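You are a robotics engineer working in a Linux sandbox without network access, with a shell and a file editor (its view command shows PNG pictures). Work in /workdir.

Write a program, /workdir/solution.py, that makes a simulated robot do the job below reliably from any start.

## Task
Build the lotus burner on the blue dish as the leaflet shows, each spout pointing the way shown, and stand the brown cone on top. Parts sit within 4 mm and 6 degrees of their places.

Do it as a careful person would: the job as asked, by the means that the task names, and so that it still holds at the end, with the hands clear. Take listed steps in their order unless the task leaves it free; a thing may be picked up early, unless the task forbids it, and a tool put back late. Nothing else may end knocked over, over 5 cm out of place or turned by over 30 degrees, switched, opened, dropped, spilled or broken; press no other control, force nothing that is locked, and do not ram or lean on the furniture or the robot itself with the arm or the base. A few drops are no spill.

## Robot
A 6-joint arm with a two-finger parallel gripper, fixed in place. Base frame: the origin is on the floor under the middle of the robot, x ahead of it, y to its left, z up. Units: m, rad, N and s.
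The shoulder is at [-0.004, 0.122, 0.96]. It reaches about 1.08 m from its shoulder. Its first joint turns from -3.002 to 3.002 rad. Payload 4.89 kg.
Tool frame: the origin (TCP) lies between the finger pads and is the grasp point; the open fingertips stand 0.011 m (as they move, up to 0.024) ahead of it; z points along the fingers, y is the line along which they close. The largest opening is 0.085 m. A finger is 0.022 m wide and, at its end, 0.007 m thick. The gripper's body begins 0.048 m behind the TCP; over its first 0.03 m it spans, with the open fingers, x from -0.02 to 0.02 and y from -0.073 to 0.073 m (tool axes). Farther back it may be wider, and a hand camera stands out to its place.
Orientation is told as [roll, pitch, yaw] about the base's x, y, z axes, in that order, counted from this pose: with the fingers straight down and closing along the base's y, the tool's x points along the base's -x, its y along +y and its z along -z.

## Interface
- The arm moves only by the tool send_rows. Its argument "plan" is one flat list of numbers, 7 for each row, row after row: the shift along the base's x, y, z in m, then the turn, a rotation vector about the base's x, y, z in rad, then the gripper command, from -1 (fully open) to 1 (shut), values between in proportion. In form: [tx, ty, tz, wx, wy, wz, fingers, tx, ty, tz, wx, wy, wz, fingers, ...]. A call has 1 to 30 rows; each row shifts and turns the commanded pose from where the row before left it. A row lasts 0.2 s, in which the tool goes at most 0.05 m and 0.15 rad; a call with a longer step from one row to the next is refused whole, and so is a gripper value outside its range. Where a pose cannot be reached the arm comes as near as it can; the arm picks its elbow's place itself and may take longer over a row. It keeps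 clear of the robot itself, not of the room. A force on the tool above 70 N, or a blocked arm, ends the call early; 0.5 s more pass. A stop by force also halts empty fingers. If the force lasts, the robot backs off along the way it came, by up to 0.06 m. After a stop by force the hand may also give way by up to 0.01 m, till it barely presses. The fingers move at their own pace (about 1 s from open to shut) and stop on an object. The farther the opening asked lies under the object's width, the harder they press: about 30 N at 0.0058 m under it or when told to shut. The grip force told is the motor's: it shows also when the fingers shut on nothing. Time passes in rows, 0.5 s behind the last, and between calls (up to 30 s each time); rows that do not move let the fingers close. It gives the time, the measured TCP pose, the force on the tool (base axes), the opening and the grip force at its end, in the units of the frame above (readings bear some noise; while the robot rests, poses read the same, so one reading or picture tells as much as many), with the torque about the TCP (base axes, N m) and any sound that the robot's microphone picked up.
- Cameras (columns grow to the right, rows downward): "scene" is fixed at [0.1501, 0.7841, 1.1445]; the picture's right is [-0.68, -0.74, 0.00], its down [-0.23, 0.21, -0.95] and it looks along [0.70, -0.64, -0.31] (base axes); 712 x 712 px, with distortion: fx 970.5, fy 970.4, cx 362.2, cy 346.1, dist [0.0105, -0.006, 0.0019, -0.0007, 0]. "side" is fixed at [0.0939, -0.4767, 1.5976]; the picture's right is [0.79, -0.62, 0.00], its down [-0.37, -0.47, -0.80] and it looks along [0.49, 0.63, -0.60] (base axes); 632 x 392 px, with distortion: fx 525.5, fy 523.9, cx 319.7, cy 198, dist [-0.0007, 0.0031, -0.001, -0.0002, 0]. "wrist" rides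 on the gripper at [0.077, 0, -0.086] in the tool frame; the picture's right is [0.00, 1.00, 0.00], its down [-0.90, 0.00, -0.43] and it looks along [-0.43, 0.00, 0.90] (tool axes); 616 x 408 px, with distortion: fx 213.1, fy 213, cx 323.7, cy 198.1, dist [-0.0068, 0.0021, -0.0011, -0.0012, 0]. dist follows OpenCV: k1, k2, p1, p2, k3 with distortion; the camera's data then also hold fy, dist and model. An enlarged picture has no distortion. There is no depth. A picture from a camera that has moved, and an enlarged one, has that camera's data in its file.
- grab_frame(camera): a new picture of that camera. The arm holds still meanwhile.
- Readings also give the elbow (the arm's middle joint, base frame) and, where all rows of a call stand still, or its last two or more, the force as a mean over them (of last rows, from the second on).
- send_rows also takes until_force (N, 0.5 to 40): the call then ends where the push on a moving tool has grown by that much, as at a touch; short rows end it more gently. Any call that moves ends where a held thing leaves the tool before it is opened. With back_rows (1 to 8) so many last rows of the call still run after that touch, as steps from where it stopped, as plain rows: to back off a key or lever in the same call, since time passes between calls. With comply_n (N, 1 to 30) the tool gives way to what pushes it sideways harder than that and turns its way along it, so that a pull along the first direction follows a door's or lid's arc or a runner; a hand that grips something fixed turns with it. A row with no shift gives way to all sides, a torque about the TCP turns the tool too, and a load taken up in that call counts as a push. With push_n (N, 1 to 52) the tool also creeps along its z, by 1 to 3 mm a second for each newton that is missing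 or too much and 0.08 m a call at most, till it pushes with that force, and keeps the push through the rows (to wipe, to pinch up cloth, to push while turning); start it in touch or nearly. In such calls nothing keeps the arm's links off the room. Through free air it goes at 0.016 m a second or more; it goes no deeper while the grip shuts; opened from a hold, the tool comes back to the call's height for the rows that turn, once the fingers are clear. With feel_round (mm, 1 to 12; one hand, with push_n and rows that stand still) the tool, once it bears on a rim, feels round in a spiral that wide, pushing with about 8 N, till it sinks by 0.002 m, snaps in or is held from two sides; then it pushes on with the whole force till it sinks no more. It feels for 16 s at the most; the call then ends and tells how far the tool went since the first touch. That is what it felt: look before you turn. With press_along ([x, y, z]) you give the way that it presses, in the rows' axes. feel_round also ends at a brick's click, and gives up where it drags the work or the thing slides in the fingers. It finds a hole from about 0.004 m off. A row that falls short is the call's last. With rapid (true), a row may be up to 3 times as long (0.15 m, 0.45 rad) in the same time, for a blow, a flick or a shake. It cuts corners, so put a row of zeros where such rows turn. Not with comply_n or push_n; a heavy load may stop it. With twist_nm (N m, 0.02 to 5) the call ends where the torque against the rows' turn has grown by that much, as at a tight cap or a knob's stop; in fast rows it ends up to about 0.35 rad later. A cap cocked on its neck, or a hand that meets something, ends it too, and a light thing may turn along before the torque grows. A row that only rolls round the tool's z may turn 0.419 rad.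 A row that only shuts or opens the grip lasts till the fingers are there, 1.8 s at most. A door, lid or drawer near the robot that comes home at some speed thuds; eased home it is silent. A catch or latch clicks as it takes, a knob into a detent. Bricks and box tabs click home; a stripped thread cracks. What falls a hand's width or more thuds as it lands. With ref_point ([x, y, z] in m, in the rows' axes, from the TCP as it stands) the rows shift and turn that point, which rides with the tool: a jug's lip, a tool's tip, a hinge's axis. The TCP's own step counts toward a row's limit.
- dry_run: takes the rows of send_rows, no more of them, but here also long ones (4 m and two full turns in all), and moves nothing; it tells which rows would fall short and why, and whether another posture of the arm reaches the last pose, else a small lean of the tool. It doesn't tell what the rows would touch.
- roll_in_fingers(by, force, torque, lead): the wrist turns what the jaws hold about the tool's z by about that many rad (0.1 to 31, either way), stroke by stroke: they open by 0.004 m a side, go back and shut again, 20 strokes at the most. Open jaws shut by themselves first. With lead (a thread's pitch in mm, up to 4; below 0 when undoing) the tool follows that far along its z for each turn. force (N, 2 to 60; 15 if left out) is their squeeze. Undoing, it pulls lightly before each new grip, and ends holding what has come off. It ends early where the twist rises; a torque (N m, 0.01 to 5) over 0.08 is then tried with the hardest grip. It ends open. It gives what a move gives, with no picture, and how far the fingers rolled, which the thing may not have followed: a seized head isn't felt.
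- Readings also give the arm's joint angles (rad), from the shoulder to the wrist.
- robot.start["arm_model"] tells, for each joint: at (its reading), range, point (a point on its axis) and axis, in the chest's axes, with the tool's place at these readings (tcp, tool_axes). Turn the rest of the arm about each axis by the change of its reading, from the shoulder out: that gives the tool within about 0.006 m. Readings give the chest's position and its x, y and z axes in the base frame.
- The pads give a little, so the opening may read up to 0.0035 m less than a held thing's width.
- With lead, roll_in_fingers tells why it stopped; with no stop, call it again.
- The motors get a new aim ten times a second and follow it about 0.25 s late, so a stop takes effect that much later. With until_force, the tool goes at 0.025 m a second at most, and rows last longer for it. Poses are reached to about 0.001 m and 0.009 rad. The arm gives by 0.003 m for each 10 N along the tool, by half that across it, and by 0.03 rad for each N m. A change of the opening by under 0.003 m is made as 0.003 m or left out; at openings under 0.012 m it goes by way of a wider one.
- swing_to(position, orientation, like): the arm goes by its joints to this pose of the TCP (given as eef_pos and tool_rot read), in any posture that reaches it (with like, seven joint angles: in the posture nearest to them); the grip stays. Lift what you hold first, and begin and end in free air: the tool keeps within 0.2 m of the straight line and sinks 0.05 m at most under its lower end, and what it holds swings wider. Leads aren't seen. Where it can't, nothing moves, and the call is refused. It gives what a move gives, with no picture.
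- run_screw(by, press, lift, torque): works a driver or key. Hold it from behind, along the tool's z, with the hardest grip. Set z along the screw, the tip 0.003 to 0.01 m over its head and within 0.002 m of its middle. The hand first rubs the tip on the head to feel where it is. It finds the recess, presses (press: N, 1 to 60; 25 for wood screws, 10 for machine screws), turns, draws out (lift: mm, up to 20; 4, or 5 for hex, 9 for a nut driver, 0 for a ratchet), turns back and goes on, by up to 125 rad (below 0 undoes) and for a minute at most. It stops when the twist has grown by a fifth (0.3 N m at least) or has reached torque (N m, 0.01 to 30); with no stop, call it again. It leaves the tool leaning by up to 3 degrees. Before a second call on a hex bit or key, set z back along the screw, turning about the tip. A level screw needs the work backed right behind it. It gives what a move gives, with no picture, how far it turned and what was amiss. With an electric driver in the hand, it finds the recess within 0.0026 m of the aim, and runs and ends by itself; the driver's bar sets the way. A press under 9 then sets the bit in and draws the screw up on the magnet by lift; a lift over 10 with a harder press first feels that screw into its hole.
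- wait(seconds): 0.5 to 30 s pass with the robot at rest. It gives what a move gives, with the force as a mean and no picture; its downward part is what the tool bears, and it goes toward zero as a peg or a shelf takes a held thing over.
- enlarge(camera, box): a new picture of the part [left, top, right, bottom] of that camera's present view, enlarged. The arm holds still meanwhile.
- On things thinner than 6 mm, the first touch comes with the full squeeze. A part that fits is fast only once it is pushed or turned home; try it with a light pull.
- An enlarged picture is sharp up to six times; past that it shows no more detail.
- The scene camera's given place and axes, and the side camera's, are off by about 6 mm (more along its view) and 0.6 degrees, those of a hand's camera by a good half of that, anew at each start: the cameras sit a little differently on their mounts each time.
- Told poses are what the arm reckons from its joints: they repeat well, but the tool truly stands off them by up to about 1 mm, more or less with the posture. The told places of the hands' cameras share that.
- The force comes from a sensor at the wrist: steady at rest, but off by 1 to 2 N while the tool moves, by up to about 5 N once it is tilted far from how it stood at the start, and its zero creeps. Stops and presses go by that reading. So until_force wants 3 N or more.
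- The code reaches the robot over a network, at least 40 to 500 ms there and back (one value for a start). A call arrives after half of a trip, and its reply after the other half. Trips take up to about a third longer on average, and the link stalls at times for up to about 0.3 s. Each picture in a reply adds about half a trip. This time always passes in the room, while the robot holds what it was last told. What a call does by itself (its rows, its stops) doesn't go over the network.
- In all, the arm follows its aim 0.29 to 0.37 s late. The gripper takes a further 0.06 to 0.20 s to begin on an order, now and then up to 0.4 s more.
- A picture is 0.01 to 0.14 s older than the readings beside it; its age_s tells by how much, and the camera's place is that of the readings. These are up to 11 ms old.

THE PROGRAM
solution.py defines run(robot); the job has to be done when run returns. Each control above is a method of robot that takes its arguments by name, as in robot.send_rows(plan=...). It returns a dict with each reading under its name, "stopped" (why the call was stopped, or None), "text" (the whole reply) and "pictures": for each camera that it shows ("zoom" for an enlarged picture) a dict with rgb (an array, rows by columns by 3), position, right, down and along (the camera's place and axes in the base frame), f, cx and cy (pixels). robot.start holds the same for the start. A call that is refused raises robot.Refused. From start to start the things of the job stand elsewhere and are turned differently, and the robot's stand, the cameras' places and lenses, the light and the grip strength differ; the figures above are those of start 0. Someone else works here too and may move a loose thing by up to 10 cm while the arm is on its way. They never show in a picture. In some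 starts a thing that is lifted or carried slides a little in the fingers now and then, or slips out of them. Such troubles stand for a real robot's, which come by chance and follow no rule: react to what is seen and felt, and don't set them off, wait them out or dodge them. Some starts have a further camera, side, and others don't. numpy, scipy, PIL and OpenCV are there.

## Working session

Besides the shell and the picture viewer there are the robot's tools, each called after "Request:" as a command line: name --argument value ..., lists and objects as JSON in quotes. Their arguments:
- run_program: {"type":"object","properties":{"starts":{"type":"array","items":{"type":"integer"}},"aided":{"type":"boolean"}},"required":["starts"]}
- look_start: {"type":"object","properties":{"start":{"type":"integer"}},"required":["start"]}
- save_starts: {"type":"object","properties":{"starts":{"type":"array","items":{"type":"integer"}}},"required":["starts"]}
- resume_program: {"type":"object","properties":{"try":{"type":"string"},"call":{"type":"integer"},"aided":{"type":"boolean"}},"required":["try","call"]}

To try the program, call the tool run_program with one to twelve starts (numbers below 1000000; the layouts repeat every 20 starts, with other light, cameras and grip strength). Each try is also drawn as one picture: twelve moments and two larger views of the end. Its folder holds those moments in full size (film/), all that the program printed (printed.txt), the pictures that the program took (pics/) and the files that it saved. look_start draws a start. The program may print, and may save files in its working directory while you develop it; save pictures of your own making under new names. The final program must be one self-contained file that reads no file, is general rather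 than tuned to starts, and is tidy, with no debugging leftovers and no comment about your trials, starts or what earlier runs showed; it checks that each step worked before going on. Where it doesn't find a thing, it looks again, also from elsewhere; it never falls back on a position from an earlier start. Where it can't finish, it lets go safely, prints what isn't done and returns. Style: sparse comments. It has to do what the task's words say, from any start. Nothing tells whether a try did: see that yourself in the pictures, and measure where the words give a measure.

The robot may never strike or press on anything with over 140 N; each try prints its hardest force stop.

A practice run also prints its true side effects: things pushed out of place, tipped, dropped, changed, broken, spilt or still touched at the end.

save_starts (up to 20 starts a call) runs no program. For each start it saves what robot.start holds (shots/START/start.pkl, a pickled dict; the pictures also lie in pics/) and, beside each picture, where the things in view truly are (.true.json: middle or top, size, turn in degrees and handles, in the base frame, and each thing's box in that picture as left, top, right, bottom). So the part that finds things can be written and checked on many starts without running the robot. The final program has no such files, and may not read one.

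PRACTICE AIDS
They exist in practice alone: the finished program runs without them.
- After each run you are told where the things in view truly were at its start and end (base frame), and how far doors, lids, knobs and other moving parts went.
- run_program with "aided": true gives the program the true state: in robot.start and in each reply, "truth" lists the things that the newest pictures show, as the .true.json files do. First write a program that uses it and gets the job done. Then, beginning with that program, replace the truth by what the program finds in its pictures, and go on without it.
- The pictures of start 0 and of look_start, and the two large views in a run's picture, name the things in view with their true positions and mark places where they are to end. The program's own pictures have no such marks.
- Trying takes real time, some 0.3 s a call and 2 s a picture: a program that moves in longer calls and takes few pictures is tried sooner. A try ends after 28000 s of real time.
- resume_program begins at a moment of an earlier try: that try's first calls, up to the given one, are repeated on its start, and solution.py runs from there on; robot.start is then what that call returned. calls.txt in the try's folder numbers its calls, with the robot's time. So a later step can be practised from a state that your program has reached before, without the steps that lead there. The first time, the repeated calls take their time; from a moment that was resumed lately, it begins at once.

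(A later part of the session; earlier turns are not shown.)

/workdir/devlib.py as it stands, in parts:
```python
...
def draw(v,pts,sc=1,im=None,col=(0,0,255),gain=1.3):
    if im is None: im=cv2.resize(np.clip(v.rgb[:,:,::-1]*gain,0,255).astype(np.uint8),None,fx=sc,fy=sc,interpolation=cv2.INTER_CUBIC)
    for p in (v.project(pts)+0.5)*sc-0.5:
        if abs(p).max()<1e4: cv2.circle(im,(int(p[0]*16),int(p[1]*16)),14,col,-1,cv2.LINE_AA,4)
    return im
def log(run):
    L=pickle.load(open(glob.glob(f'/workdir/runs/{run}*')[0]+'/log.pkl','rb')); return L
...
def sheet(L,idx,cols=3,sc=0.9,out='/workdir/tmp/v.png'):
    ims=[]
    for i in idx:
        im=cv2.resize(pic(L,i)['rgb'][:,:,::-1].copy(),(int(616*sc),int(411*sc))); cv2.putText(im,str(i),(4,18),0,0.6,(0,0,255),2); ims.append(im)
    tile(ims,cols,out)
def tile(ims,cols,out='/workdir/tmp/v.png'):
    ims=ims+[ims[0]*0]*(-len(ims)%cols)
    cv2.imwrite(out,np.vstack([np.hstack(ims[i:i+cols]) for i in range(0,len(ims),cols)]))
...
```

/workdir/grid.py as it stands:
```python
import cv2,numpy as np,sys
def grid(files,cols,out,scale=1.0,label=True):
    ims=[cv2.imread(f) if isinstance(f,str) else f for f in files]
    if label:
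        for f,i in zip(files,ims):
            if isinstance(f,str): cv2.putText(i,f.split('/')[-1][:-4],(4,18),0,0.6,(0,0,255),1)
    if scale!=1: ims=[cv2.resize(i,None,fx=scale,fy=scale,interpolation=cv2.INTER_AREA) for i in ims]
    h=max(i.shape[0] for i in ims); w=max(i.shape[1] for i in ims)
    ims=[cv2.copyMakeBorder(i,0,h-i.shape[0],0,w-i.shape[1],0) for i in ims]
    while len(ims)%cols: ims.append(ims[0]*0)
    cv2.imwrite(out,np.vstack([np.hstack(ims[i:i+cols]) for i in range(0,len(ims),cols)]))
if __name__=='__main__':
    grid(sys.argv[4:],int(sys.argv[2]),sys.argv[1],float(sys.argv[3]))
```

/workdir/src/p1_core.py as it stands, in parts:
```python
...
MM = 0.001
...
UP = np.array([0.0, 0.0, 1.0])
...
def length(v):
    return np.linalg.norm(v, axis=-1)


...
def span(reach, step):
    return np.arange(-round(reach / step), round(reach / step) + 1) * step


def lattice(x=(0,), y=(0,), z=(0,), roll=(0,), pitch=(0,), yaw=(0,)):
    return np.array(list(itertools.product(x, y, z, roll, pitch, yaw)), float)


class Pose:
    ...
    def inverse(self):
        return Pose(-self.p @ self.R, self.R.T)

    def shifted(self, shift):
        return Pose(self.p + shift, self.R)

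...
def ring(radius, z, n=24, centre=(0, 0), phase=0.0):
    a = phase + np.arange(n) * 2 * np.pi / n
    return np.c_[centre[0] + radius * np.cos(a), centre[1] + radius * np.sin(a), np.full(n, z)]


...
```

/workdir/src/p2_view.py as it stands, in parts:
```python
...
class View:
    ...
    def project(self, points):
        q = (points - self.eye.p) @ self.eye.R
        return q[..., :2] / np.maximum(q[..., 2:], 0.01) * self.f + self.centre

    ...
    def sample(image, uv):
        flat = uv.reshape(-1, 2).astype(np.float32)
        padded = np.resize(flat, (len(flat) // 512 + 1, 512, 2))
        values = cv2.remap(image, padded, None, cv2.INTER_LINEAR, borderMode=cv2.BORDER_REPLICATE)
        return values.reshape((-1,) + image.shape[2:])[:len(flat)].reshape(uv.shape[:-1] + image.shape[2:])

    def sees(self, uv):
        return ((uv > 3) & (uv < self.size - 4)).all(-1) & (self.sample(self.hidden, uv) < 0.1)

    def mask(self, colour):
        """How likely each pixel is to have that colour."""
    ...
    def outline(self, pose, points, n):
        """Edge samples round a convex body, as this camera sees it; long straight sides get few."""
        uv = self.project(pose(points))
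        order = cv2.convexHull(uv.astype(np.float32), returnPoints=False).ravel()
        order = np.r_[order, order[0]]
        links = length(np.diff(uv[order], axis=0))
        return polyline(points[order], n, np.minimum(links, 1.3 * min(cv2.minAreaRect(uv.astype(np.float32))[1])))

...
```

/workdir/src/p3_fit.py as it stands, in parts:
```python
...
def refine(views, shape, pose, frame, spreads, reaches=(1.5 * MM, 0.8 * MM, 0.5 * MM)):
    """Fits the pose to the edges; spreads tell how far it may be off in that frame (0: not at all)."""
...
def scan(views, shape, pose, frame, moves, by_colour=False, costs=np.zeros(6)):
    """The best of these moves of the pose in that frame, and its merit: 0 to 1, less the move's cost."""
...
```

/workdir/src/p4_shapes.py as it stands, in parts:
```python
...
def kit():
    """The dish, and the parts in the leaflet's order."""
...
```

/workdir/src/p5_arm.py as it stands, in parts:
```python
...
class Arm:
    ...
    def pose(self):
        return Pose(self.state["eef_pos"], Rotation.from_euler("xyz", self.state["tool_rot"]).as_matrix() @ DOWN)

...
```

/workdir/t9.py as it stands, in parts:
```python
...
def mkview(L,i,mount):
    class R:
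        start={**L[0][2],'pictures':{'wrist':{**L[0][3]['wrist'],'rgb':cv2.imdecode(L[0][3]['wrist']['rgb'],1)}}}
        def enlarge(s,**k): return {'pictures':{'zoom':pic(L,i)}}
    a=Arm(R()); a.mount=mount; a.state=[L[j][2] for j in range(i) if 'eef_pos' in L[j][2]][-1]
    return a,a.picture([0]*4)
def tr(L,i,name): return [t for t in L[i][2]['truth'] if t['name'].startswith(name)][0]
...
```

```bash
cd /workdir && cat src/p7_job.py dbg.py mk.py devlib.py t9.py
```

```text
# ---------------------------------------------------------------- the job

class Job(Bench):
    def goal(self, part):
        return Pose(part.base.pose(part.seat), self.dish.pose.R @ part.place.R)

    def error(self, part):
        """How far a part is from its place, and by what angle."""
        place = self.dish.pose * part.place
        return length(part.pose.p - place.p), abs(wrap(part.pose.heading - place.heading)) * part.has_spout

    def room(self, tool, part, pose, points):
        """How well the hand fits round the part in that pose, in m; less if the camera's view is barred."""
        if not wrist_allows(tool):
            return -1.0
        if part.has_spout:
            points = np.vstack([points, pose(part.spout)])
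        gap = min(clearance(tool, hand_boxes(part.width, part.width + 16 * MM), points), 14 * MM)
        top = tool.inverse()(pose(UP * part.height))[2]
        barred = clearance(tool, [((0, 0, -0.12), (0.07, 0.012, top - 8 * MM))], points) == 0
        effort = length(rotvec(tool.R @ self.arm.pose.R.T))
        return gap * (0.6 if barred else 1) - 0.2 * MM * effort

    def placing(self, part, hold, goal, points):
        """The best pose of the tool that brings a part held like that to the goal, and its room."""
        spins = [0.0] if part.has_spout else span(np.pi, 5 * DEG)
        tools = [goal * Pose(np.zeros(3), about_z(spin)) * hold.inverse() for spin in spins]
        return max(((tool, self.room(tool, part, goal, points)) for tool in tools), key=lambda t: t[1])

    def grasping(self, part):
        """The best pose of the tool for taking the part, and its room."""
        points, options = self.obstacles(part), []
        for yaw in span(np.pi, 4 * DEG):
            tool = upright(part.pose(UP * part.tips) + UP * fingertip(part.width), yaw)
            room = self.room(tool, part, part.pose, points)
            if part.has_spout:
                there = self.placing(part, tool.inverse() * part.pose, self.goal(part), points)[1]
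                room = min(room, there) + 0.05 * max(room, there)
            options.append((tool, room))
        return max(options, key=lambda t: t[1])

    def pick(self, part):
        arm, over = self.arm, UP * (part.height - part.tips + 22 * MM)
        arm.open_to(part.width + 16 * MM)
        for _ in range(3):
            tool, before = self.grasping(part)[0], part.pose
            self.travel(tool.shifted(over))
            if not self.neighbours_stay(part) or not self.sight(part):
                part.pose = None
                raise Trouble(f"things have moved near the {part.name}")
            if length(part.pose.p - before.p) < 3 * MM and abs(wrap(part.pose.heading - before.heading)) < 4 * DEG:
                break
        tool = tool.shifted(part.pose.p - before.p)
        arm.align(tool.shifted(over), np.zeros(3))
        if not arm.feel(tool.p - arm.pose.p, 4):
            part.pose = None
            raise Trouble(f"the hand touched something on its way down to the {part.name}")
        if not self.sight(part) or length((part.pose.p - arm.pose.p)[:2]) > 4 * MM:
            part.pose = None
            raise Trouble(f"the {part.name} is not between the fingers")
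        arm.align(arm.pose.shifted((part.pose.p - arm.pose.p) * [1, 1, 0]), np.zeros(3))
        arm.open_to(0)
        if abs(arm.width - part.width) > 4 * MM or not self.sight(part):
            part.pose = None
            raise Trouble(f"the {part.name} was not gripped properly")
        arm.held, arm.hold, part.held = part, arm.pose.inverse() * part.pose, True
        arm.move(arm.pose.shifted(UP * 36 * MM), 0.008)

    def measure_hold(self):
        """Looks how the held part sits in the fingers, and follows it if it has slid."""
        arm, part = self.arm, self.arm.held
        views = [arm.close_up(part.body())]
        frame = Pose(part.pose(UP * (part.tips + part.height) / 2), arm.pose.R)
        near = span(0.4 * MM, 0.2 * MM)
        stayed = scan(views, part, part.pose, frame, lattice(near, near, near))[1]
        moves = lattice(span(7 * MM, MM), [0], span(10 * MM, MM), pitch=span(16 * DEG, 2 * DEG))
        pose = scan(views, part, part.pose, frame, moves)[0]
        pose, share = refine(views, part, pose, frame, [0.003, 0.0005, 0.003, 0.01, 0.05, 0.03 * part.has_spout])
        slid = scan(views, part, pose, frame, lattice(near, near, near))[1]
        if slid > stayed + 0.05 and share > 0.5:
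            part.pose, arm.hold = pose, arm.pose.inverse() * pose

    def measure_base(self, part):
        base = part.base
        if not self.follow_dish([self.arm.close_up(self.dish.pose(ring(0.065, 0.02)), 0)]):
            self.find_dish()
            return False
        if base is not self.dish and not self.sight(base):
            raise Trouble(f"the {base.name} is not where it was put")
        return True

    def over(self, tool, part):
        """The tool raised till the part's foot is higher than all around."""
        foot, points = tool(self.arm.hold.p), np.vstack([thing.body() for thing in self.known(part)])
        return tool.shifted(UP * (points[length((points - foot)[:, :2]) < 0.1, 2].max() + 20 * MM - foot[2]))

    def place(self, part):
        arm = self.arm
        for _ in range(3):
            tool = self.placing(part, arm.hold, self.goal(part), self.obstacles())[0]
            self.travel(self.over(tool, part).shifted(-45 * MM * unit(tool.R[:, 0] * [1, 1, 0])))
            if self.measure_base(part):
                break
        self.measure_hold()
        tool = self.placing(part, arm.hold, self.goal(part), self.obstacles())[0]
        self.travel(self.over(tool, part))
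        self.insert(part)
        self.let_go()
        part.placed = True
        if not self.sight(part):
            part.placed, part.pose = False, None
            raise Trouble(f"the {part.name} is not where it was put")

    def aim(self, part, goal, lift):
        """The tool's pose that holds the part straight above the goal, with the least turn from now."""
        spin = 0.0 if part.has_spout else (goal.inverse() * part.pose).heading
        return goal * Pose(UP * lift, about_z(spin)) * self.arm.hold.inverse()

    def insert(self, part):
        arm, goal = self.arm, self.goal(part)
        arm.align(self.aim(part, goal, part.pose.p[2] - goal.p[2]), arm.hold.p)
        if not arm.feel(goal.p + UP * (part.depth + 6 * MM) - part.pose.p, 4):
            raise Trouble(f"the {part.name} touched something on its way down")
        for _ in range(3):
            self.measure_hold()
            arm.align(self.aim(part, goal, part.depth + 4 * MM), arm.hold.p)
            touched = not arm.feel(-UP * (part.depth + 10 * MM), 5, 2 * MM)
            if touched and abs(part.pose.p[2] - goal.p[2]) < 3 * MM:
                return
            arm.move(arm.pose.shifted(UP * (goal.p[2] + part.depth + 6 * MM - part.pose.p[2])), 0.005)
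        raise Trouble(f"the {part.name} did not go in")

    def let_go(self):
        arm, part = self.arm, self.arm.held
        arm.held, part.held = None, False
        arm.open_to(arm.width + 12 * MM)
        part.pose = Pose(part.pose.p, about_z(part.pose.heading))
        arm.move(arm.pose.shifted(UP * (part.height - part.tips + 22 * MM)), 0.01)

    def build(self):
        for _ in range(16):
            todo = [part for part in self.parts if not part.placed]
            if not todo:
                break
            part = todo[0]
            try:
                if part.pose is None:
                    self.survey()
                    if part.pose is None:
                        raise Trouble(f"the {part.name} was not found")
                if not part.held:
                    self.pick(part)
                self.place(part)
            except Trouble as trouble:
                print(trouble)
                if "slipped" in str(trouble) or "not found" in str(trouble):
                    break
                if not self.arm.held:
                    self.arm.open_to(self.arm.width + 10 * MM)
                self.arm.move(self.arm.pose.shifted(UP * 0.05), 0.01)
        self.look_down(self.dish.pose.p)


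def run(robot):
    Job(robot).build()


# ======== development only
import pickle as _pk, time as _tm, traceback as _tb, sys as _sys
np.set_printoptions(suppress=True, precision=2, linewidth=170)
_LOG = []; _T = {}; _J = []
class _Rec:
    def __init__(s, r): s._r = r; s.start = r.start; s.Refused = r.Refused; s._note('start', {}, r.start)
    def _note(s, n, k, o):
        _LOG.append((n, k, {a: b for a, b in o.items() if a != 'pictures'}, {c: {**p, 'rgb': cv2.imencode('.png', p['rgb'])[1]} for c, p in (o.get('pictures') or {}).items()}))
        if o.get('stopped') and 'until_force' not in k: print('   #%d STOP' % (len(_LOG) - 1), o['stopped'])
        for l in o.get('text', '').split('\n'):
            if 'sound' in l.lower() or 'heard' in l.lower(): print('   #%d' % (len(_LOG) - 1), l[:150])
        for t in o.get('truth', []):
            if 'size' in t: _T[t['name']] = t
    def __getattr__(s, n):
        def f(**k):
            o = getattr(s._r, n)(**k); s._note(n, k, o); return o
        return f
def _say(*a): print('#%d' % (len(_LOG) - 1), *a)
def _rel(a, b):
    d = a.inverse() * b; return np.r_[d.p * 1000, rotvec(d.R) / DEG]
def _wrap(cls, name, after):
    old = getattr(cls, name)
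    def f(s, *a, **k):
        pre = {'hold': getattr(s, 'arm', s).hold, 'poses': {t.name: t.pose for t in (s.parts + [s.dish] if hasattr(s, 'parts') else [])}}
        r = old(s, *a, **k); after(s, a, r, pre); return r
    setattr(cls, name, f)
_last = {}
_refine, _scan = refine, scan
def refine(*a, **k):
    r = _refine(*a, **k); _last['share'] = round(float(r[1]), 2); _last['fit'] = r[0]; return r
def scan(*a, **k):
    r = _scan(*a, **k); _last['col' if len(a) > 5 else 'con'] = round(float(r[1]), 2); _last.setdefault('seq', []).append(round(float(r[1]), 2)); return r
def _truth(part):
    t = [t for n, t in _T.items() if n.startswith(part.name.split()[0])]
    if not t or part.pose is None: return ''
    c = part.pose(UP * (0.042 if 'cone' in part.name else part.height) / 2 + np.array([0.006 * part.has_spout, 0, 0]))
    return 'vs truth %s %s' % (np.round((c - t[0]['centre']) * 1000, 1), round(wrap(part.pose.heading - t[0]['yaw'] * DEG) / DEG, 1) if part.has_spout else '')
_wrap(Bench, 'calibrate', lambda s, a, r, p: _say('cal', s.dish.pose.p * 1000, round(s.dish.pose.heading / DEG, 1), s.arm.mount * 1000))
_wrap(Bench, 'survey', lambda s, a, r, p: _say('survey', [(q.name[:3], None if q.pose is None else np.round(q.pose.p[:2] * 1000).tolist()) for q in s.parts if not q.placed], list(s.fixtures)))
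_wrap(Bench, 'sight', lambda s, a, r, p: _say('  sight', a[0].name, r, _last['col'], _last['share'], (_last['fit'].p - p['poses'][a[0].name].p)[:2] * 1000, round(wrap(_last['fit'].heading - p['poses'][a[0].name].heading) / DEG, 1), _truth(a[0])))
_wrap(Bench, 'follow_dish', lambda s, a, r, p: _say('  dish', r, _last['share'], _rel(p['poses']['blue dish'], _last['fit'])[[0, 1, 5]]))
_wrap(Job, 'grasping', lambda s, a, r, p: _say('grasp', a[0].name, 'yaw', round(lean_and_yaw(r[0])[3] / DEG), 'room', round(r[1] * 1000, 1)))
def _mh(s, a, r, p):
    q = s.arm.pose.inverse() * _last['fit']; h = p['hold']
    _say('  hold', 'CHANGED' if s.arm.hold is not h else '', _last['seq'][-3:], _last['share'], 'foot', (q.p - h.p) * 1000, 'rot', rotvec(q.R @ h.R.T) / DEG, 'w', s.arm.width, _truth(s.arm.held))
_wrap(Job, 'measure_hold', _mh)
def _fl(s, a, r, p):
    if s.held and (not r or a[1] > 4):
        g = _J[0].goal(s.held); _say('  feel', r, (s.held.pose.p - g.p) * 1000, 'F', s.state['contact_force'])
_wrap(Arm, 'feel', _fl)
_wrap(Job, 'place', lambda s, a, r, p: _say('PLACED', a[0].name, np.array(s.error(a[0])) * [1000, 1 / DEG], 't', s.arm.state['time_s']))
_init = Job.__init__
def _i(s, r): _init(s, r); _J.append(s)
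Job.__init__ = _i
_run = run
def run(robot):
    t = _tm.process_time()
    try: _run(_Rec(robot))
    except Exception: _tb.print_exc(file=_sys.stdout)
    print('cpu', round(_tm.process_time() - t), 'calls', len(_LOG))
    _pk.dump(_LOG, open('log.pkl', 'wb'))
import sys
from devlib import build
open('/workdir/solution.py','w').write(build()+(open('/workdir/dbg.py').read() if 'final' not in sys.argv else '')+''.join('\n'+open(f).read() for f in sys.argv[1:] if f.endswith('.py')))
import pickle,glob,os,sys,numpy as np,cv2
from grid import grid
np.set_printoptions(suppress=True,linewidth=170,precision=2)
def load(path):
    L=pickle.load(open(path+'/log.pkl','rb')); return {n:(p,l) for n,p,l in L}
def build(parts=None):
    fs=sorted(glob.glob('/workdir/src/p*.py'))
    return '\n\n'.join(open(f).read().rstrip()+'\n' for f in fs[:parts])
def draw(v,pts,sc=1,im=None,col=(0,0,255),gain=1.3):
    if im is None: im=cv2.resize(np.clip(v.rgb[:,:,::-1]*gain,0,255).astype(np.uint8),None,fx=sc,fy=sc,interpolation=cv2.INTER_CUBIC)
    for p in (v.project(pts)+0.5)*sc-0.5:
        if abs(p).max()<1e4: cv2.circle(im,(int(p[0]*16),int(p[1]*16)),14,col,-1,cv2.LINE_AA,4)
    return im
def log(run):
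    L=pickle.load(open(glob.glob(f'/workdir/runs/{run}*')[0]+'/log.pkl','rb')); return L
def pic(L,i):
    p=dict(list(L[i][3].values())[0]); p['rgb']=cv2.imdecode(p['rgb'],1); return p
def sheet(L,idx,cols=3,sc=0.9,out='/workdir/tmp/v.png'):
    ims=[]
    for i in idx:
        im=cv2.resize(pic(L,i)['rgb'][:,:,::-1].copy(),(int(616*sc),int(411*sc))); cv2.putText(im,str(i),(4,18),0,0.6,(0,0,255),2); ims.append(im)
    tile(ims,cols,out)
def tile(ims,cols,out='/workdir/tmp/v.png'):
    ims=ims+[ims[0]*0]*(-len(ims)%cols)
    cv2.imwrite(out,np.vstack([np.hstack(ims[i:i+cols]) for i in range(0,len(ims),cols)]))
def calls(L,a,b):
    for i in range(a,b):
        n,k,o,_=L[i]; p=np.reshape(k['plan'],(-1,7)) if 'plan' in k else None
        print(i,n,'' if p is None else (len(p),np.round(p[:,:3].sum(0)*1000,1).tolist(),np.round(p[:,3:6].sum(0),2).tolist(),round(p[-1,6],2)),{a:b for a,b in k.items() if a not in('plan','camera')},*[o.get(x) for x in('time_s','eef_pos','contact_force','width','gripper_force','stopped') if x in o])
from devlib import *
exec(build())
def mkview(L,i,mount):
    class R:
        start={**L[0][2],'pictures':{'wrist':{**L[0][3]['wrist'],'rgb':cv2.imdecode(L[0][3]['wrist']['rgb'],1)}}}
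        def enlarge(s,**k): return {'pictures':{'zoom':pic(L,i)}}
    a=Arm(R()); a.mount=mount; a.state=[L[j][2] for j in range(i) if 'eef_pos' in L[j][2]][-1]
    return a,a.picture([0]*4)
def tr(L,i,name): return [t for t in L[i][2]['truth'] if t['name'].startswith(name)][0]
def held(views,part,pose,tool):
    frame=Pose(pose(UP*(part.tips+8*MM)),tool.R)
    costs=np.array([10,0,0.5,0,0.3,0])
    p,m1=scan(views,part,pose,frame,lattice(span(4*MM,2*MM),[0],np.arange(-12,40)*MM,pitch=span(12*DEG,4*DEG)),True,costs)
    frame=Pose(p(pose.inverse()(frame.p)),tool.R)
    p,m2=scan(views,part,p,frame,lattice(span(1*MM,.5*MM),span(.3*MM,.3*MM),span(2*MM,.5*MM),pitch=span(4*DEG,.4*DEG)),False,costs)
    p,sh=refine(views,part,p,frame,[.0003,.0003,.002,.003,.005,0],(.6*MM,.4*MM))
    return p,m1,m2,sh
if __name__=='__main__':
    L=log('006'); mount=np.array([0.47,-1.35,7.83,-3.89,4.16,-7.13])*MM; ims=[]
    dish,parts=kit()
    for part,g,idx in((parts[0],46,(52,60)),(parts[1],92,(97,101)),(parts[2],124,(129,141,154,177,227))):
        a,v=mkview(L,g,mount); t=tr(L,g,part.name.split()[0]); p=Pose([*t['centre'][:2],.74015])
        p,_=scan([v],part,p,p,lattice(span(2*MM,.4*MM),span(2*MM,.4*MM))); p,sh=refine([v],part,p,p,[.01,.01,0,0,0,0]); hold=a.pose.inverse()*p; part.held=True
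        print(part.name,sh,hold.p*1000)
        for i in idx:
            a,v=mkview(L,i,mount); t=tr(L,i,part.name.split()[0])
            q,*r=held([v],part,a.pose*hold,a.pose); h=a.pose.inverse()*q
            print(' ',i,np.array(r),(h.p-hold.p)*1000,rotvec(h.R@hold.R.T)/DEG,'vs truth',(q(part.middle)-t['centre'])*1000,round(q.tilt/DEG,1),t['tilt'])
            ims.append(cv2.getRectSubPix(draw(v,q(part.edges(v,q)[:,:3]),1.6),(200,650),(float(v.project(q(part.middle))[0]*1.6),325.)))
    tile(ims,9)
```

View /workdir/start0/pics/000_scene.png

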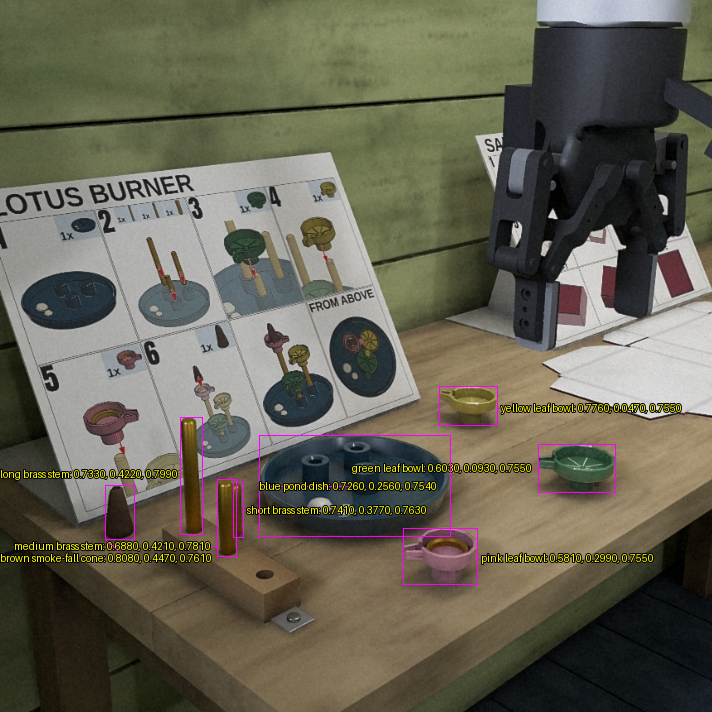

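```bash
cd /workdir && python3 -c "
from devlib import *
L=log('006'); sheet(L,[46,52,60,92,97,101,124,129,141],3,0.8)
"
```

```text
(no output)
```

View /workdir/tmp/v.png

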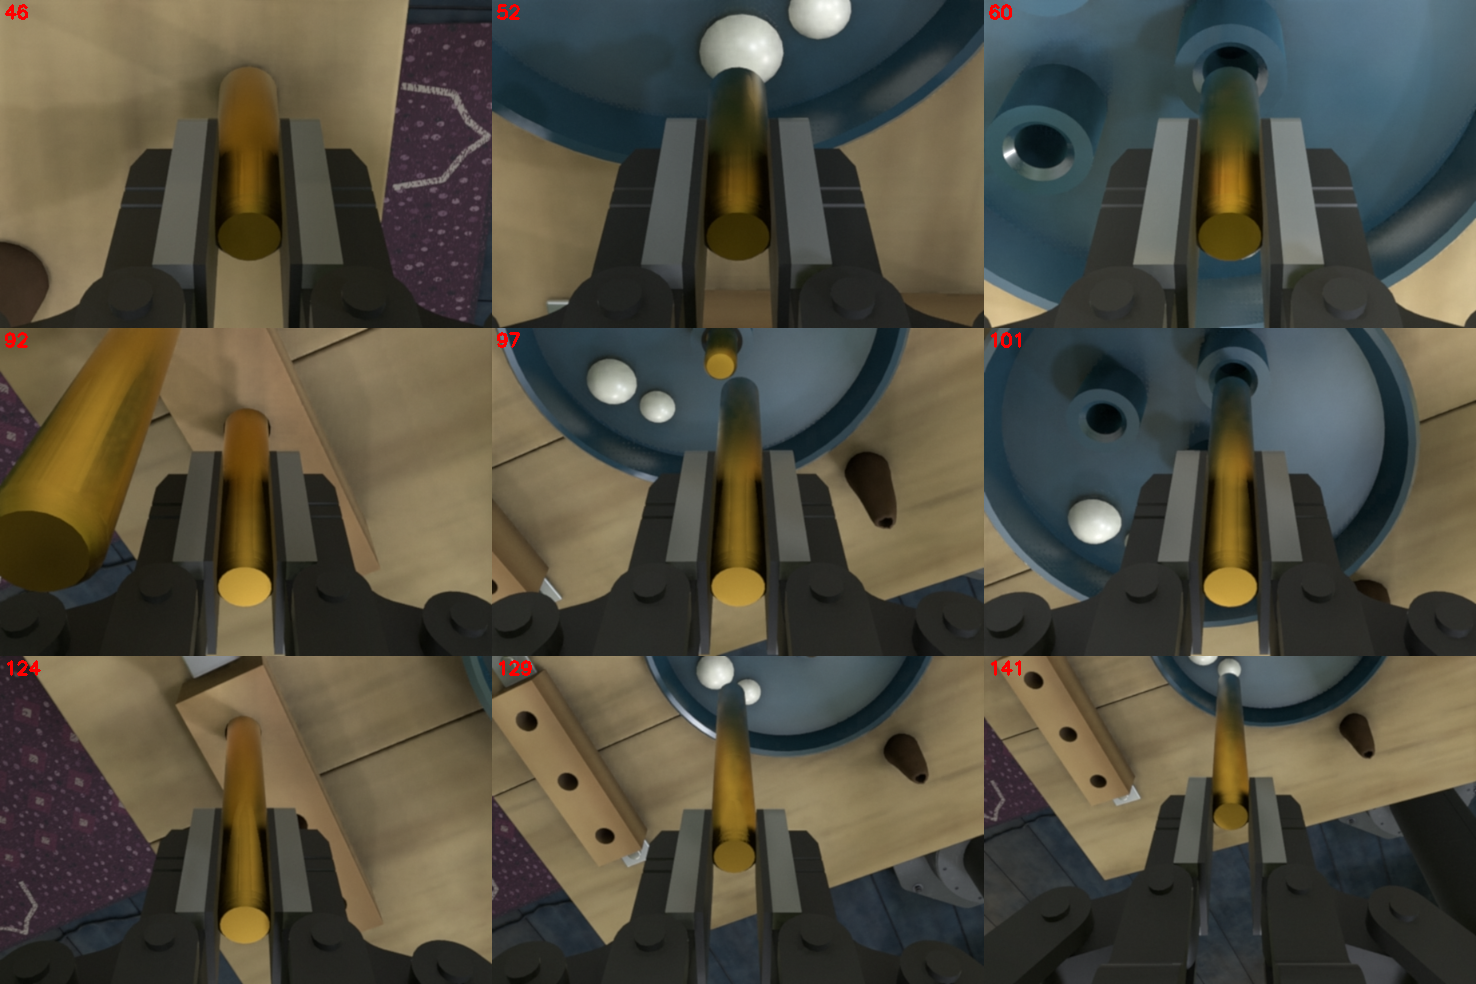

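```bash
cd /workdir && cat > t10.py <<'EOF'
from t9 import *
class End(Shape):
    def __init__(s,prof): super().__init__('e','brass',prof)
def held(views,part,pose,tool):
    H=part.height/MM
    top=End([(5.3,H-0.5),(5,H)]); 
    frame=Pose(pose.p,tool.R)
    out=[]
    for bc in (True,False):
        mv=lattice([0],span(.4*MM,.4*MM),np.arange(-12,45,.5)*MM)
        ms=np.array([scan(views,top,pose,frame,m[None],bc)[1] for m in mv]).reshape(3,-1).max(0); zs=np.arange(-12,45,.5)
        i=ms.argmax(); j=np.where(abs(zs-zs[i])>3,ms,0).argmax(); out+=[zs[i],ms[i],zs[j],ms[j]]
    return out
L=log('006'); mount=np.array([0.47,-1.35,7.83,-3.89,4.16,-7.13])*MM; ims=[]
dish,parts=kit()
for part,g,idx in((parts[0],46,(46,52,60)),(parts[1],92,(92,97,101)),(parts[2],124,(124,129,141,154,177,227))):
    a,v=mkview(L,g,mount); t=tr(L,g,part.name.split()[0]); p=Pose([*t['centre'][:2],.74015])
    p,_=scan([v],part,p,p,lattice(span(2*MM,.4*MM),span(2*MM,.4*MM))); p,sh=refine([v],part,p,p,[.01,.01,0,0,0,0]); hold=a.pose.inverse()*p; part.held=True
    for i in idx:
        a,v=mkview(L,i,mount); t=tr(L,i,part.name.split()[0])
        r=held([v],part,a.pose*hold,a.pose)
        q=(a.pose*hold).shifted(a.pose.axis*r[4]*MM); uv=v.project(q(UP*part.height))
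        print(i,np.array(r),'truth slide',((a.pose*hold)(part.middle)-t['centre'])[2]*1000,v.sample(v.rgb,uv[None]),v.sample(v.mask('brass'),uv[None]))
EOF
python3 t10.py
```

```text
46 [-0.5   0.98 10.5   0.95 -0.5   0.97 11.    0.88] truth slide 0.14999999999998348 [[62. 49.  7.]] [1.]
52 [11.    0.99 -0.5   0.99 -0.5   0.98 11.    0.9 ] truth slide 0.44955243725341987 [[56.74 46.    4.84]] [1.]
60 [-0.5   0.99 14.5   0.99  0.    0.99 12.5   0.95] truth slide 0.7497614439813116 [[87.06 70.25 11.31]] [1.]
92 [ 1.    0.97 11.    0.96 -0.5   1.   10.    0.88] truth slide 0.14999999999998348 [[194.91 156.5   62.81]] [0.97]
97 [ 0.    0.98  8.    0.93 -0.5   0.97  9.5   0.88] truth slide 0.5506318513540664 [[176.13 140.77  55.19]] [0.98]
101 [  0.     0.97  10.     0.96  -1.     1.   -12.     1.  ] truth slide 0.2540577079428452 [[188.98 152.34  60.38]] [0.96]
124 [ 0.5   0.98 11.    0.92 -0.5   1.   10.    0.86] truth slide 0.14999999999987246 [[169.93 135.88  53.82]] [0.98]
129 [24.    0.98 20.5   0.92 22.5   0.93 36.5   0.77] truth slide 22.75340185442687 [[117.75  92.66  29.66]] [1.]
141 [21.    0.98 24.5   0.89 21.5   0.97 36.    0.79] truth slide 22.385366338770197 [[110.    86.62  25.87]] [1.]
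154 [21.5   0.98 36.5   0.9  21.    0.98 36.5   0.8 ] truth slide 22.242245924023575 [[116.96  92.9   25.94]] [1.]
177 [37.    0.86 33.5   0.86 21.5   1.   11.    0.86] truth slide 21.218054984859293 [[240.82 202.34  83.81]] [0.63]
227 [ 36.5    0.87  41.     0.84  22.     1.   -12.     0.8 ] truth slide 22.356528581339408 [[255.   238.7  121.63]] [0.01]
```

```bash
cd /workdir && cat > t10.py <<'EOF'
from t9 import *
def slide(view,part,pose,axis,r=5.2*MM):
    zs=np.arange(-10,45,.5)*MM
    def col(rad,n=24):
        uv=view.project(pose(ring(rad,part.height,n))+zs[:,None,None]*axis); return view.sample(view.smooth,uv),view.sees(uv).mean(1)
    (a,_),(b,seen),(c,_),(d,_)=col(r-.6*MM),col(r+.6*MM),col(r-1.2*MM),col(r/2)
    inside=np.concatenate([c,d],1)
    rough=length(inside-inside.mean(1,keepdims=True)).mean(1)
    step=np.sqrt(np.minimum(length(a-b)/30,1)).mean(1)
    m=step*seen-rough/30
    i=m.argmax(); j=np.where(abs(zs-zs[i])>3*MM,m,-9).argmax()
    return [zs[i]/MM,m[i],step[i],rough[i],zs[j]/MM,m[j],step[j],rough[j]]
L=log('006'); mount=np.array([0.47,-1.35,7.83,-3.89,4.16,-7.13])*MM; ims=[]
dish,parts=kit()
for part,g,idx in((parts[0],46,(46,52,60)),(parts[1],92,(92,97,101)),(parts[2],124,(124,129,141,154,177,227))):
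    a,v=mkview(L,g,mount); t=tr(L,g,part.name.split()[0]); p=Pose([*t['centre'][:2],.74015])
    p,_=scan([v],part,p,p,lattice(span(2*MM,.4*MM),span(2*MM,.4*MM))); p,sh=refine([v],part,p,p,[.01,.01,0,0,0,0]); hold=a.pose.inverse()*p; part.held=True
    for i in idx:
        a,v=mkview(L,i,mount); t=tr(L,i,part.name.split()[0])
        r=slide(v,part,a.pose*hold,a.pose.axis)
        print(i,np.array(r),'truth slide',round(((a.pose*hold)(part.middle)-t['centre'])[2]*1000,1))
        q=(a.pose*hold).shifted(a.pose.axis*r[0]*MM)
        ims.append(cv2.getRectSubPix(draw(v,q(ring(5.2*MM,part.height)),3,gain=1),(300,300),tuple(float(x) for x in v.project(q(UP*part.height))*3)))
tile(ims,4)
EOF
python3 t10.py
```

```text
46 [  0.     0.85   0.95   3.15 -10.     0.46   0.69   6.91] truth slide 0.1
52 [ 0.    0.84  0.95  3.35 27.    0.36  0.7  10.13] truth slide 0.4
60 [ 0.5   0.83  0.98  4.31 29.    0.31  0.72 12.25] truth slide 0.7
92 [ 0.    0.74  1.    7.87 -9.    0.56  0.7   4.03] truth slide 0.1
97 [ 0.    0.66  0.96  8.77 -8.5   0.53  0.76  6.85] truth slide 0.6
101 [ 0.    0.75  0.99  7.25 39.    0.38  0.8  12.65] truth slide 0.3
124 [ 0.    0.76  1.    7.08 -7.    0.15  0.63 14.53] truth slide 0.1
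129 [22.5   0.79  0.94  4.48 -4.    0.52  0.67  4.59] truth slide 22.8
141 [22.5   0.74  0.95  6.16  3.5   0.51  0.66  4.56] truth slide 22.4
154 [-2.    0.42  0.59  4.92 10.5   0.39  0.64  7.45] truth slide 22.2
177 [21.5   0.59  1.   12.2  -7.5   0.5   0.64  4.16] truth slide 21.2
227 [-2.    0.65  0.74  2.89 11.    0.55  0.72  5.29] truth slide 22.4
```

View /workdir/tmp/v.png

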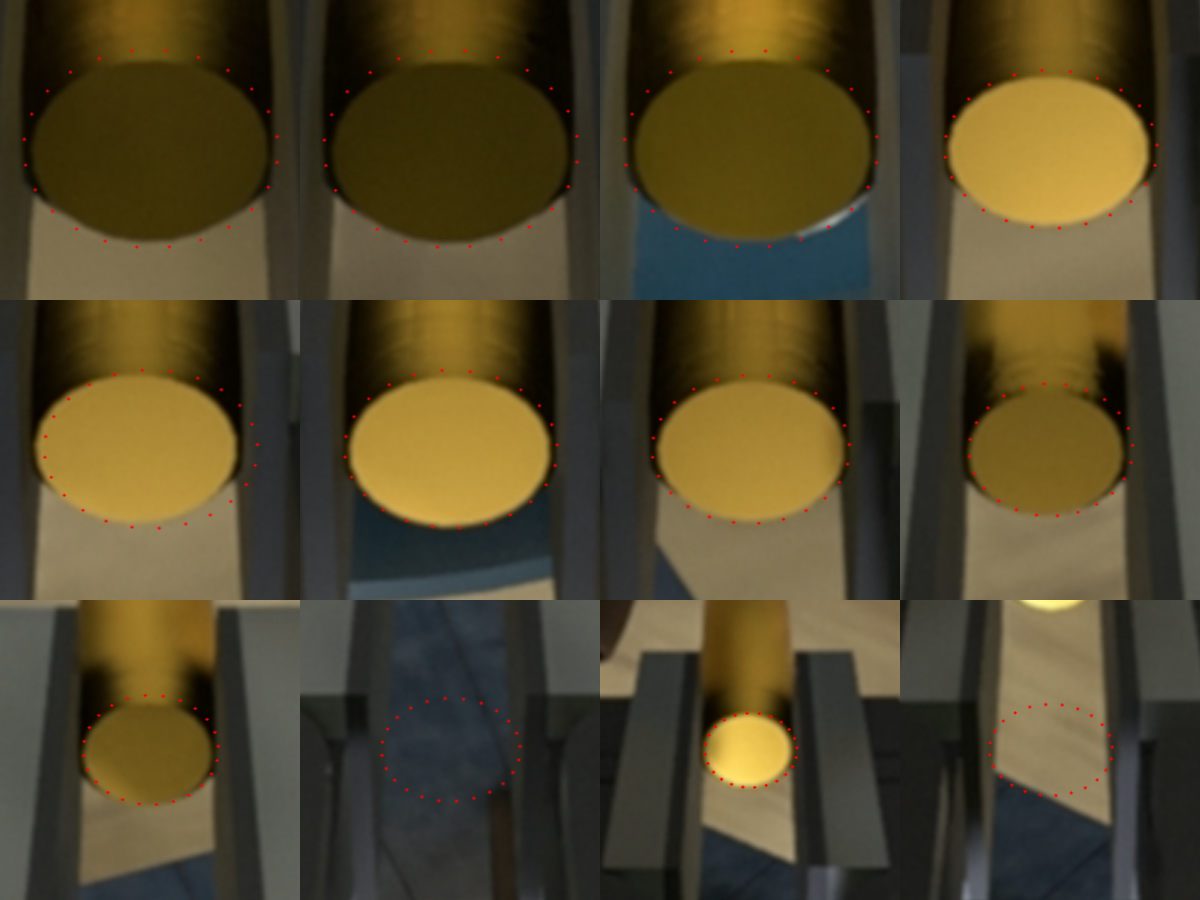

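```bash
cd /workdir && python3 - <<'EOF'
s=open('t10.py').read()
a=s.index('def slide'); b=s.index("L=log")
s=s[:a]+'''def slide(view,part,pose,tool,r=4.8*MM):
    mv=lattice([0],span(.6*MM,.3*MM),np.arange(-10,45,.5)*MM)[:,:3]; zs=mv[:,2]
    def col(rad,n=24):
        uv=view.project(pose(ring(rad,part.height,n))+(mv@tool.R.T)[:,None]); return view.sample(view.smooth,uv)
    a,b,d=col(r-.7*MM),col(r+.7*MM),col(r/2)
    rough=length(d-d.mean(1,keepdims=True)).mean(1)
    step=np.sqrt(np.minimum(length(a-b)/40,1)).mean(1)
    yel=np.clip((1-a[...,2]/a[...,1]).mean(1)/0.25,0,1)
    m=step*yel-rough/40
    i=m.argmax(); j=np.where(abs(zs-zs[i])>3*MM,m,-9).argmax()
    return [zs[i]/MM,m[i],step[i],rough[i],yel[i],zs[j]/MM,m[j],step[j],rough[j],yel[j]]
'''+s[b:].replace('a.pose*hold,a.pose.axis)','a.pose*hold,a.pose)')
open('t10.py','w').write(s)
EOF
python3 t10.py
```

```text
46 [-0.5   0.92  0.97  2.2   1.   12.    0.49  0.83 13.66  1.  ] truth slide 0.1
52 [ 0.    0.91  0.98  2.69  1.   10.5   0.59  0.87 11.3   1.  ] truth slide 0.4
60 [ 0.5   0.9   0.99  3.75  1.   12.5   0.53  0.9  15.    1.  ] truth slide 0.7
92 [ 0.    0.86  1.    5.79  1.    9.5   0.55  0.91 14.44  1.  ] truth slide 0.1
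97 [0.   0.88 1.   4.67 1.   9.5  0.65 0.88 9.37 1.  ] truth slide 0.6
101 [-0.5   0.88  1.    4.87  1.   38.    0.69  0.79  3.95  1.  ] truth slide 0.3
124 [ 0.    0.88  1.    4.81  1.   10.    0.62  0.91 11.47  1.  ] truth slide 0.1
129 [22.    0.86  0.94  3.07  1.   37.5   0.61  0.7   3.5   1.  ] truth slide 22.8
141 [22.    0.88  0.96  3.25  1.   25.    0.61  0.69  3.02  1.  ] truth slide 22.4
154 [22.5   0.62  0.93 12.19  1.   25.5   0.58  0.71  5.38  1.  ] truth slide 22.2
177 [22.    0.85  1.    5.87  1.   36.5   0.42  0.68 10.61  1.  ] truth slide 21.2
227 [23.    0.83  1.    6.64  1.   26.    0.44  0.69 10.03  1.  ] truth slide 22.4
```

```bash
cd /workdir && python3 - <<'EOF'
s=open('t10.py').read()
s=s.replace("step=np.sqrt(np.minimum(length(a-b)/40,1)).mean(1)","step=np.minimum(length(a-b)/40,1).mean(1)").replace("rough/40","rough/60")
s=s.replace("    return [zs[i]/MM,m[i],step[i],rough[i],yel[i],zs[j]/MM,m[j],step[j],rough[j],yel[j]]","""    pose=pose.shifted(tool.R@mv[i])
    class F:
        middle=part.middle
        def edges(s,view,pose):
            e=view.outline(pose,part.hull,240); return e[e[:,2]<8*MM]
    frame=Pose(pose(UP*part.height),tool.R); ps=span(20*MM,.3*MM)
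    ms=np.array([scan([view],F(),pose,frame,lattice(y=span(.4*MM,.4*MM),pitch=[p/part.height]))[1] for p in ps])
    k=np.where(abs(ps)<1.5*MM,ms,0).argmax(); l=np.where(abs(ps)>2*MM,ms,0).argmax()
    return [zs[i]/MM,m[i],zs[j]/MM,m[j],ps[k]/MM,ms[k],ps[l]/MM,ms[l]]""")
s=s.replace("draw(v,q(ring(5.2*MM,part.height)),3,gain=1),(300,300),tuple(float(x) for x in v.project(q(UP*part.height))*3)","draw(v,q(v.outline(q,part.hull,80)[:,:3]),3,gain=1.3),(300,300),tuple(float(x) for x in v.project(q.p)*3)")
open('t10.py','w').write(s)
EOF
python3 t10.py
```

```text
46 [ -0.5    0.91  11.5    0.53   1.2    0.79 -20.1    0.77] truth slide 0.1
52 [ 0.    0.92 11.5   0.65  0.    0.89 15.    0.93] truth slide 0.4
60 [ 0.5   0.92 12.5   0.61 -0.3   0.93  4.2   0.99] truth slide 0.7
92 [  0.     0.9    9.5    0.63   1.5    0.32 -10.8    0.92] truth slide 0.1
97 [ 0.    0.92  9.5   0.66 -0.6   1.   -9.    0.74] truth slide 0.6
101 [-0.5   0.92 10.    0.64  0.3   0.95  6.6   0.98] truth slide 0.3
124 [ 0.    0.92 10.    0.68 -1.5   0.27 -8.1   0.9 ] truth slide 0.1
129 [22.    0.86 36.    0.54 -0.9   0.84 -9.3   0.71] truth slide 22.8
141 [22.    0.88 25.    0.54 -0.6   0.96  6.6   1.  ] truth slide 22.4
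154 [22.5   0.7  25.5   0.5  -1.5   0.88 -2.1   0.87] truth slide 22.2
177 [22.    0.9  11.5   0.4  -1.5   0.67 -3.    0.91] truth slide 21.2
227 [23.    0.89 26.    0.42 -1.5   0.38 -6.    0.95] truth slide 22.4
```

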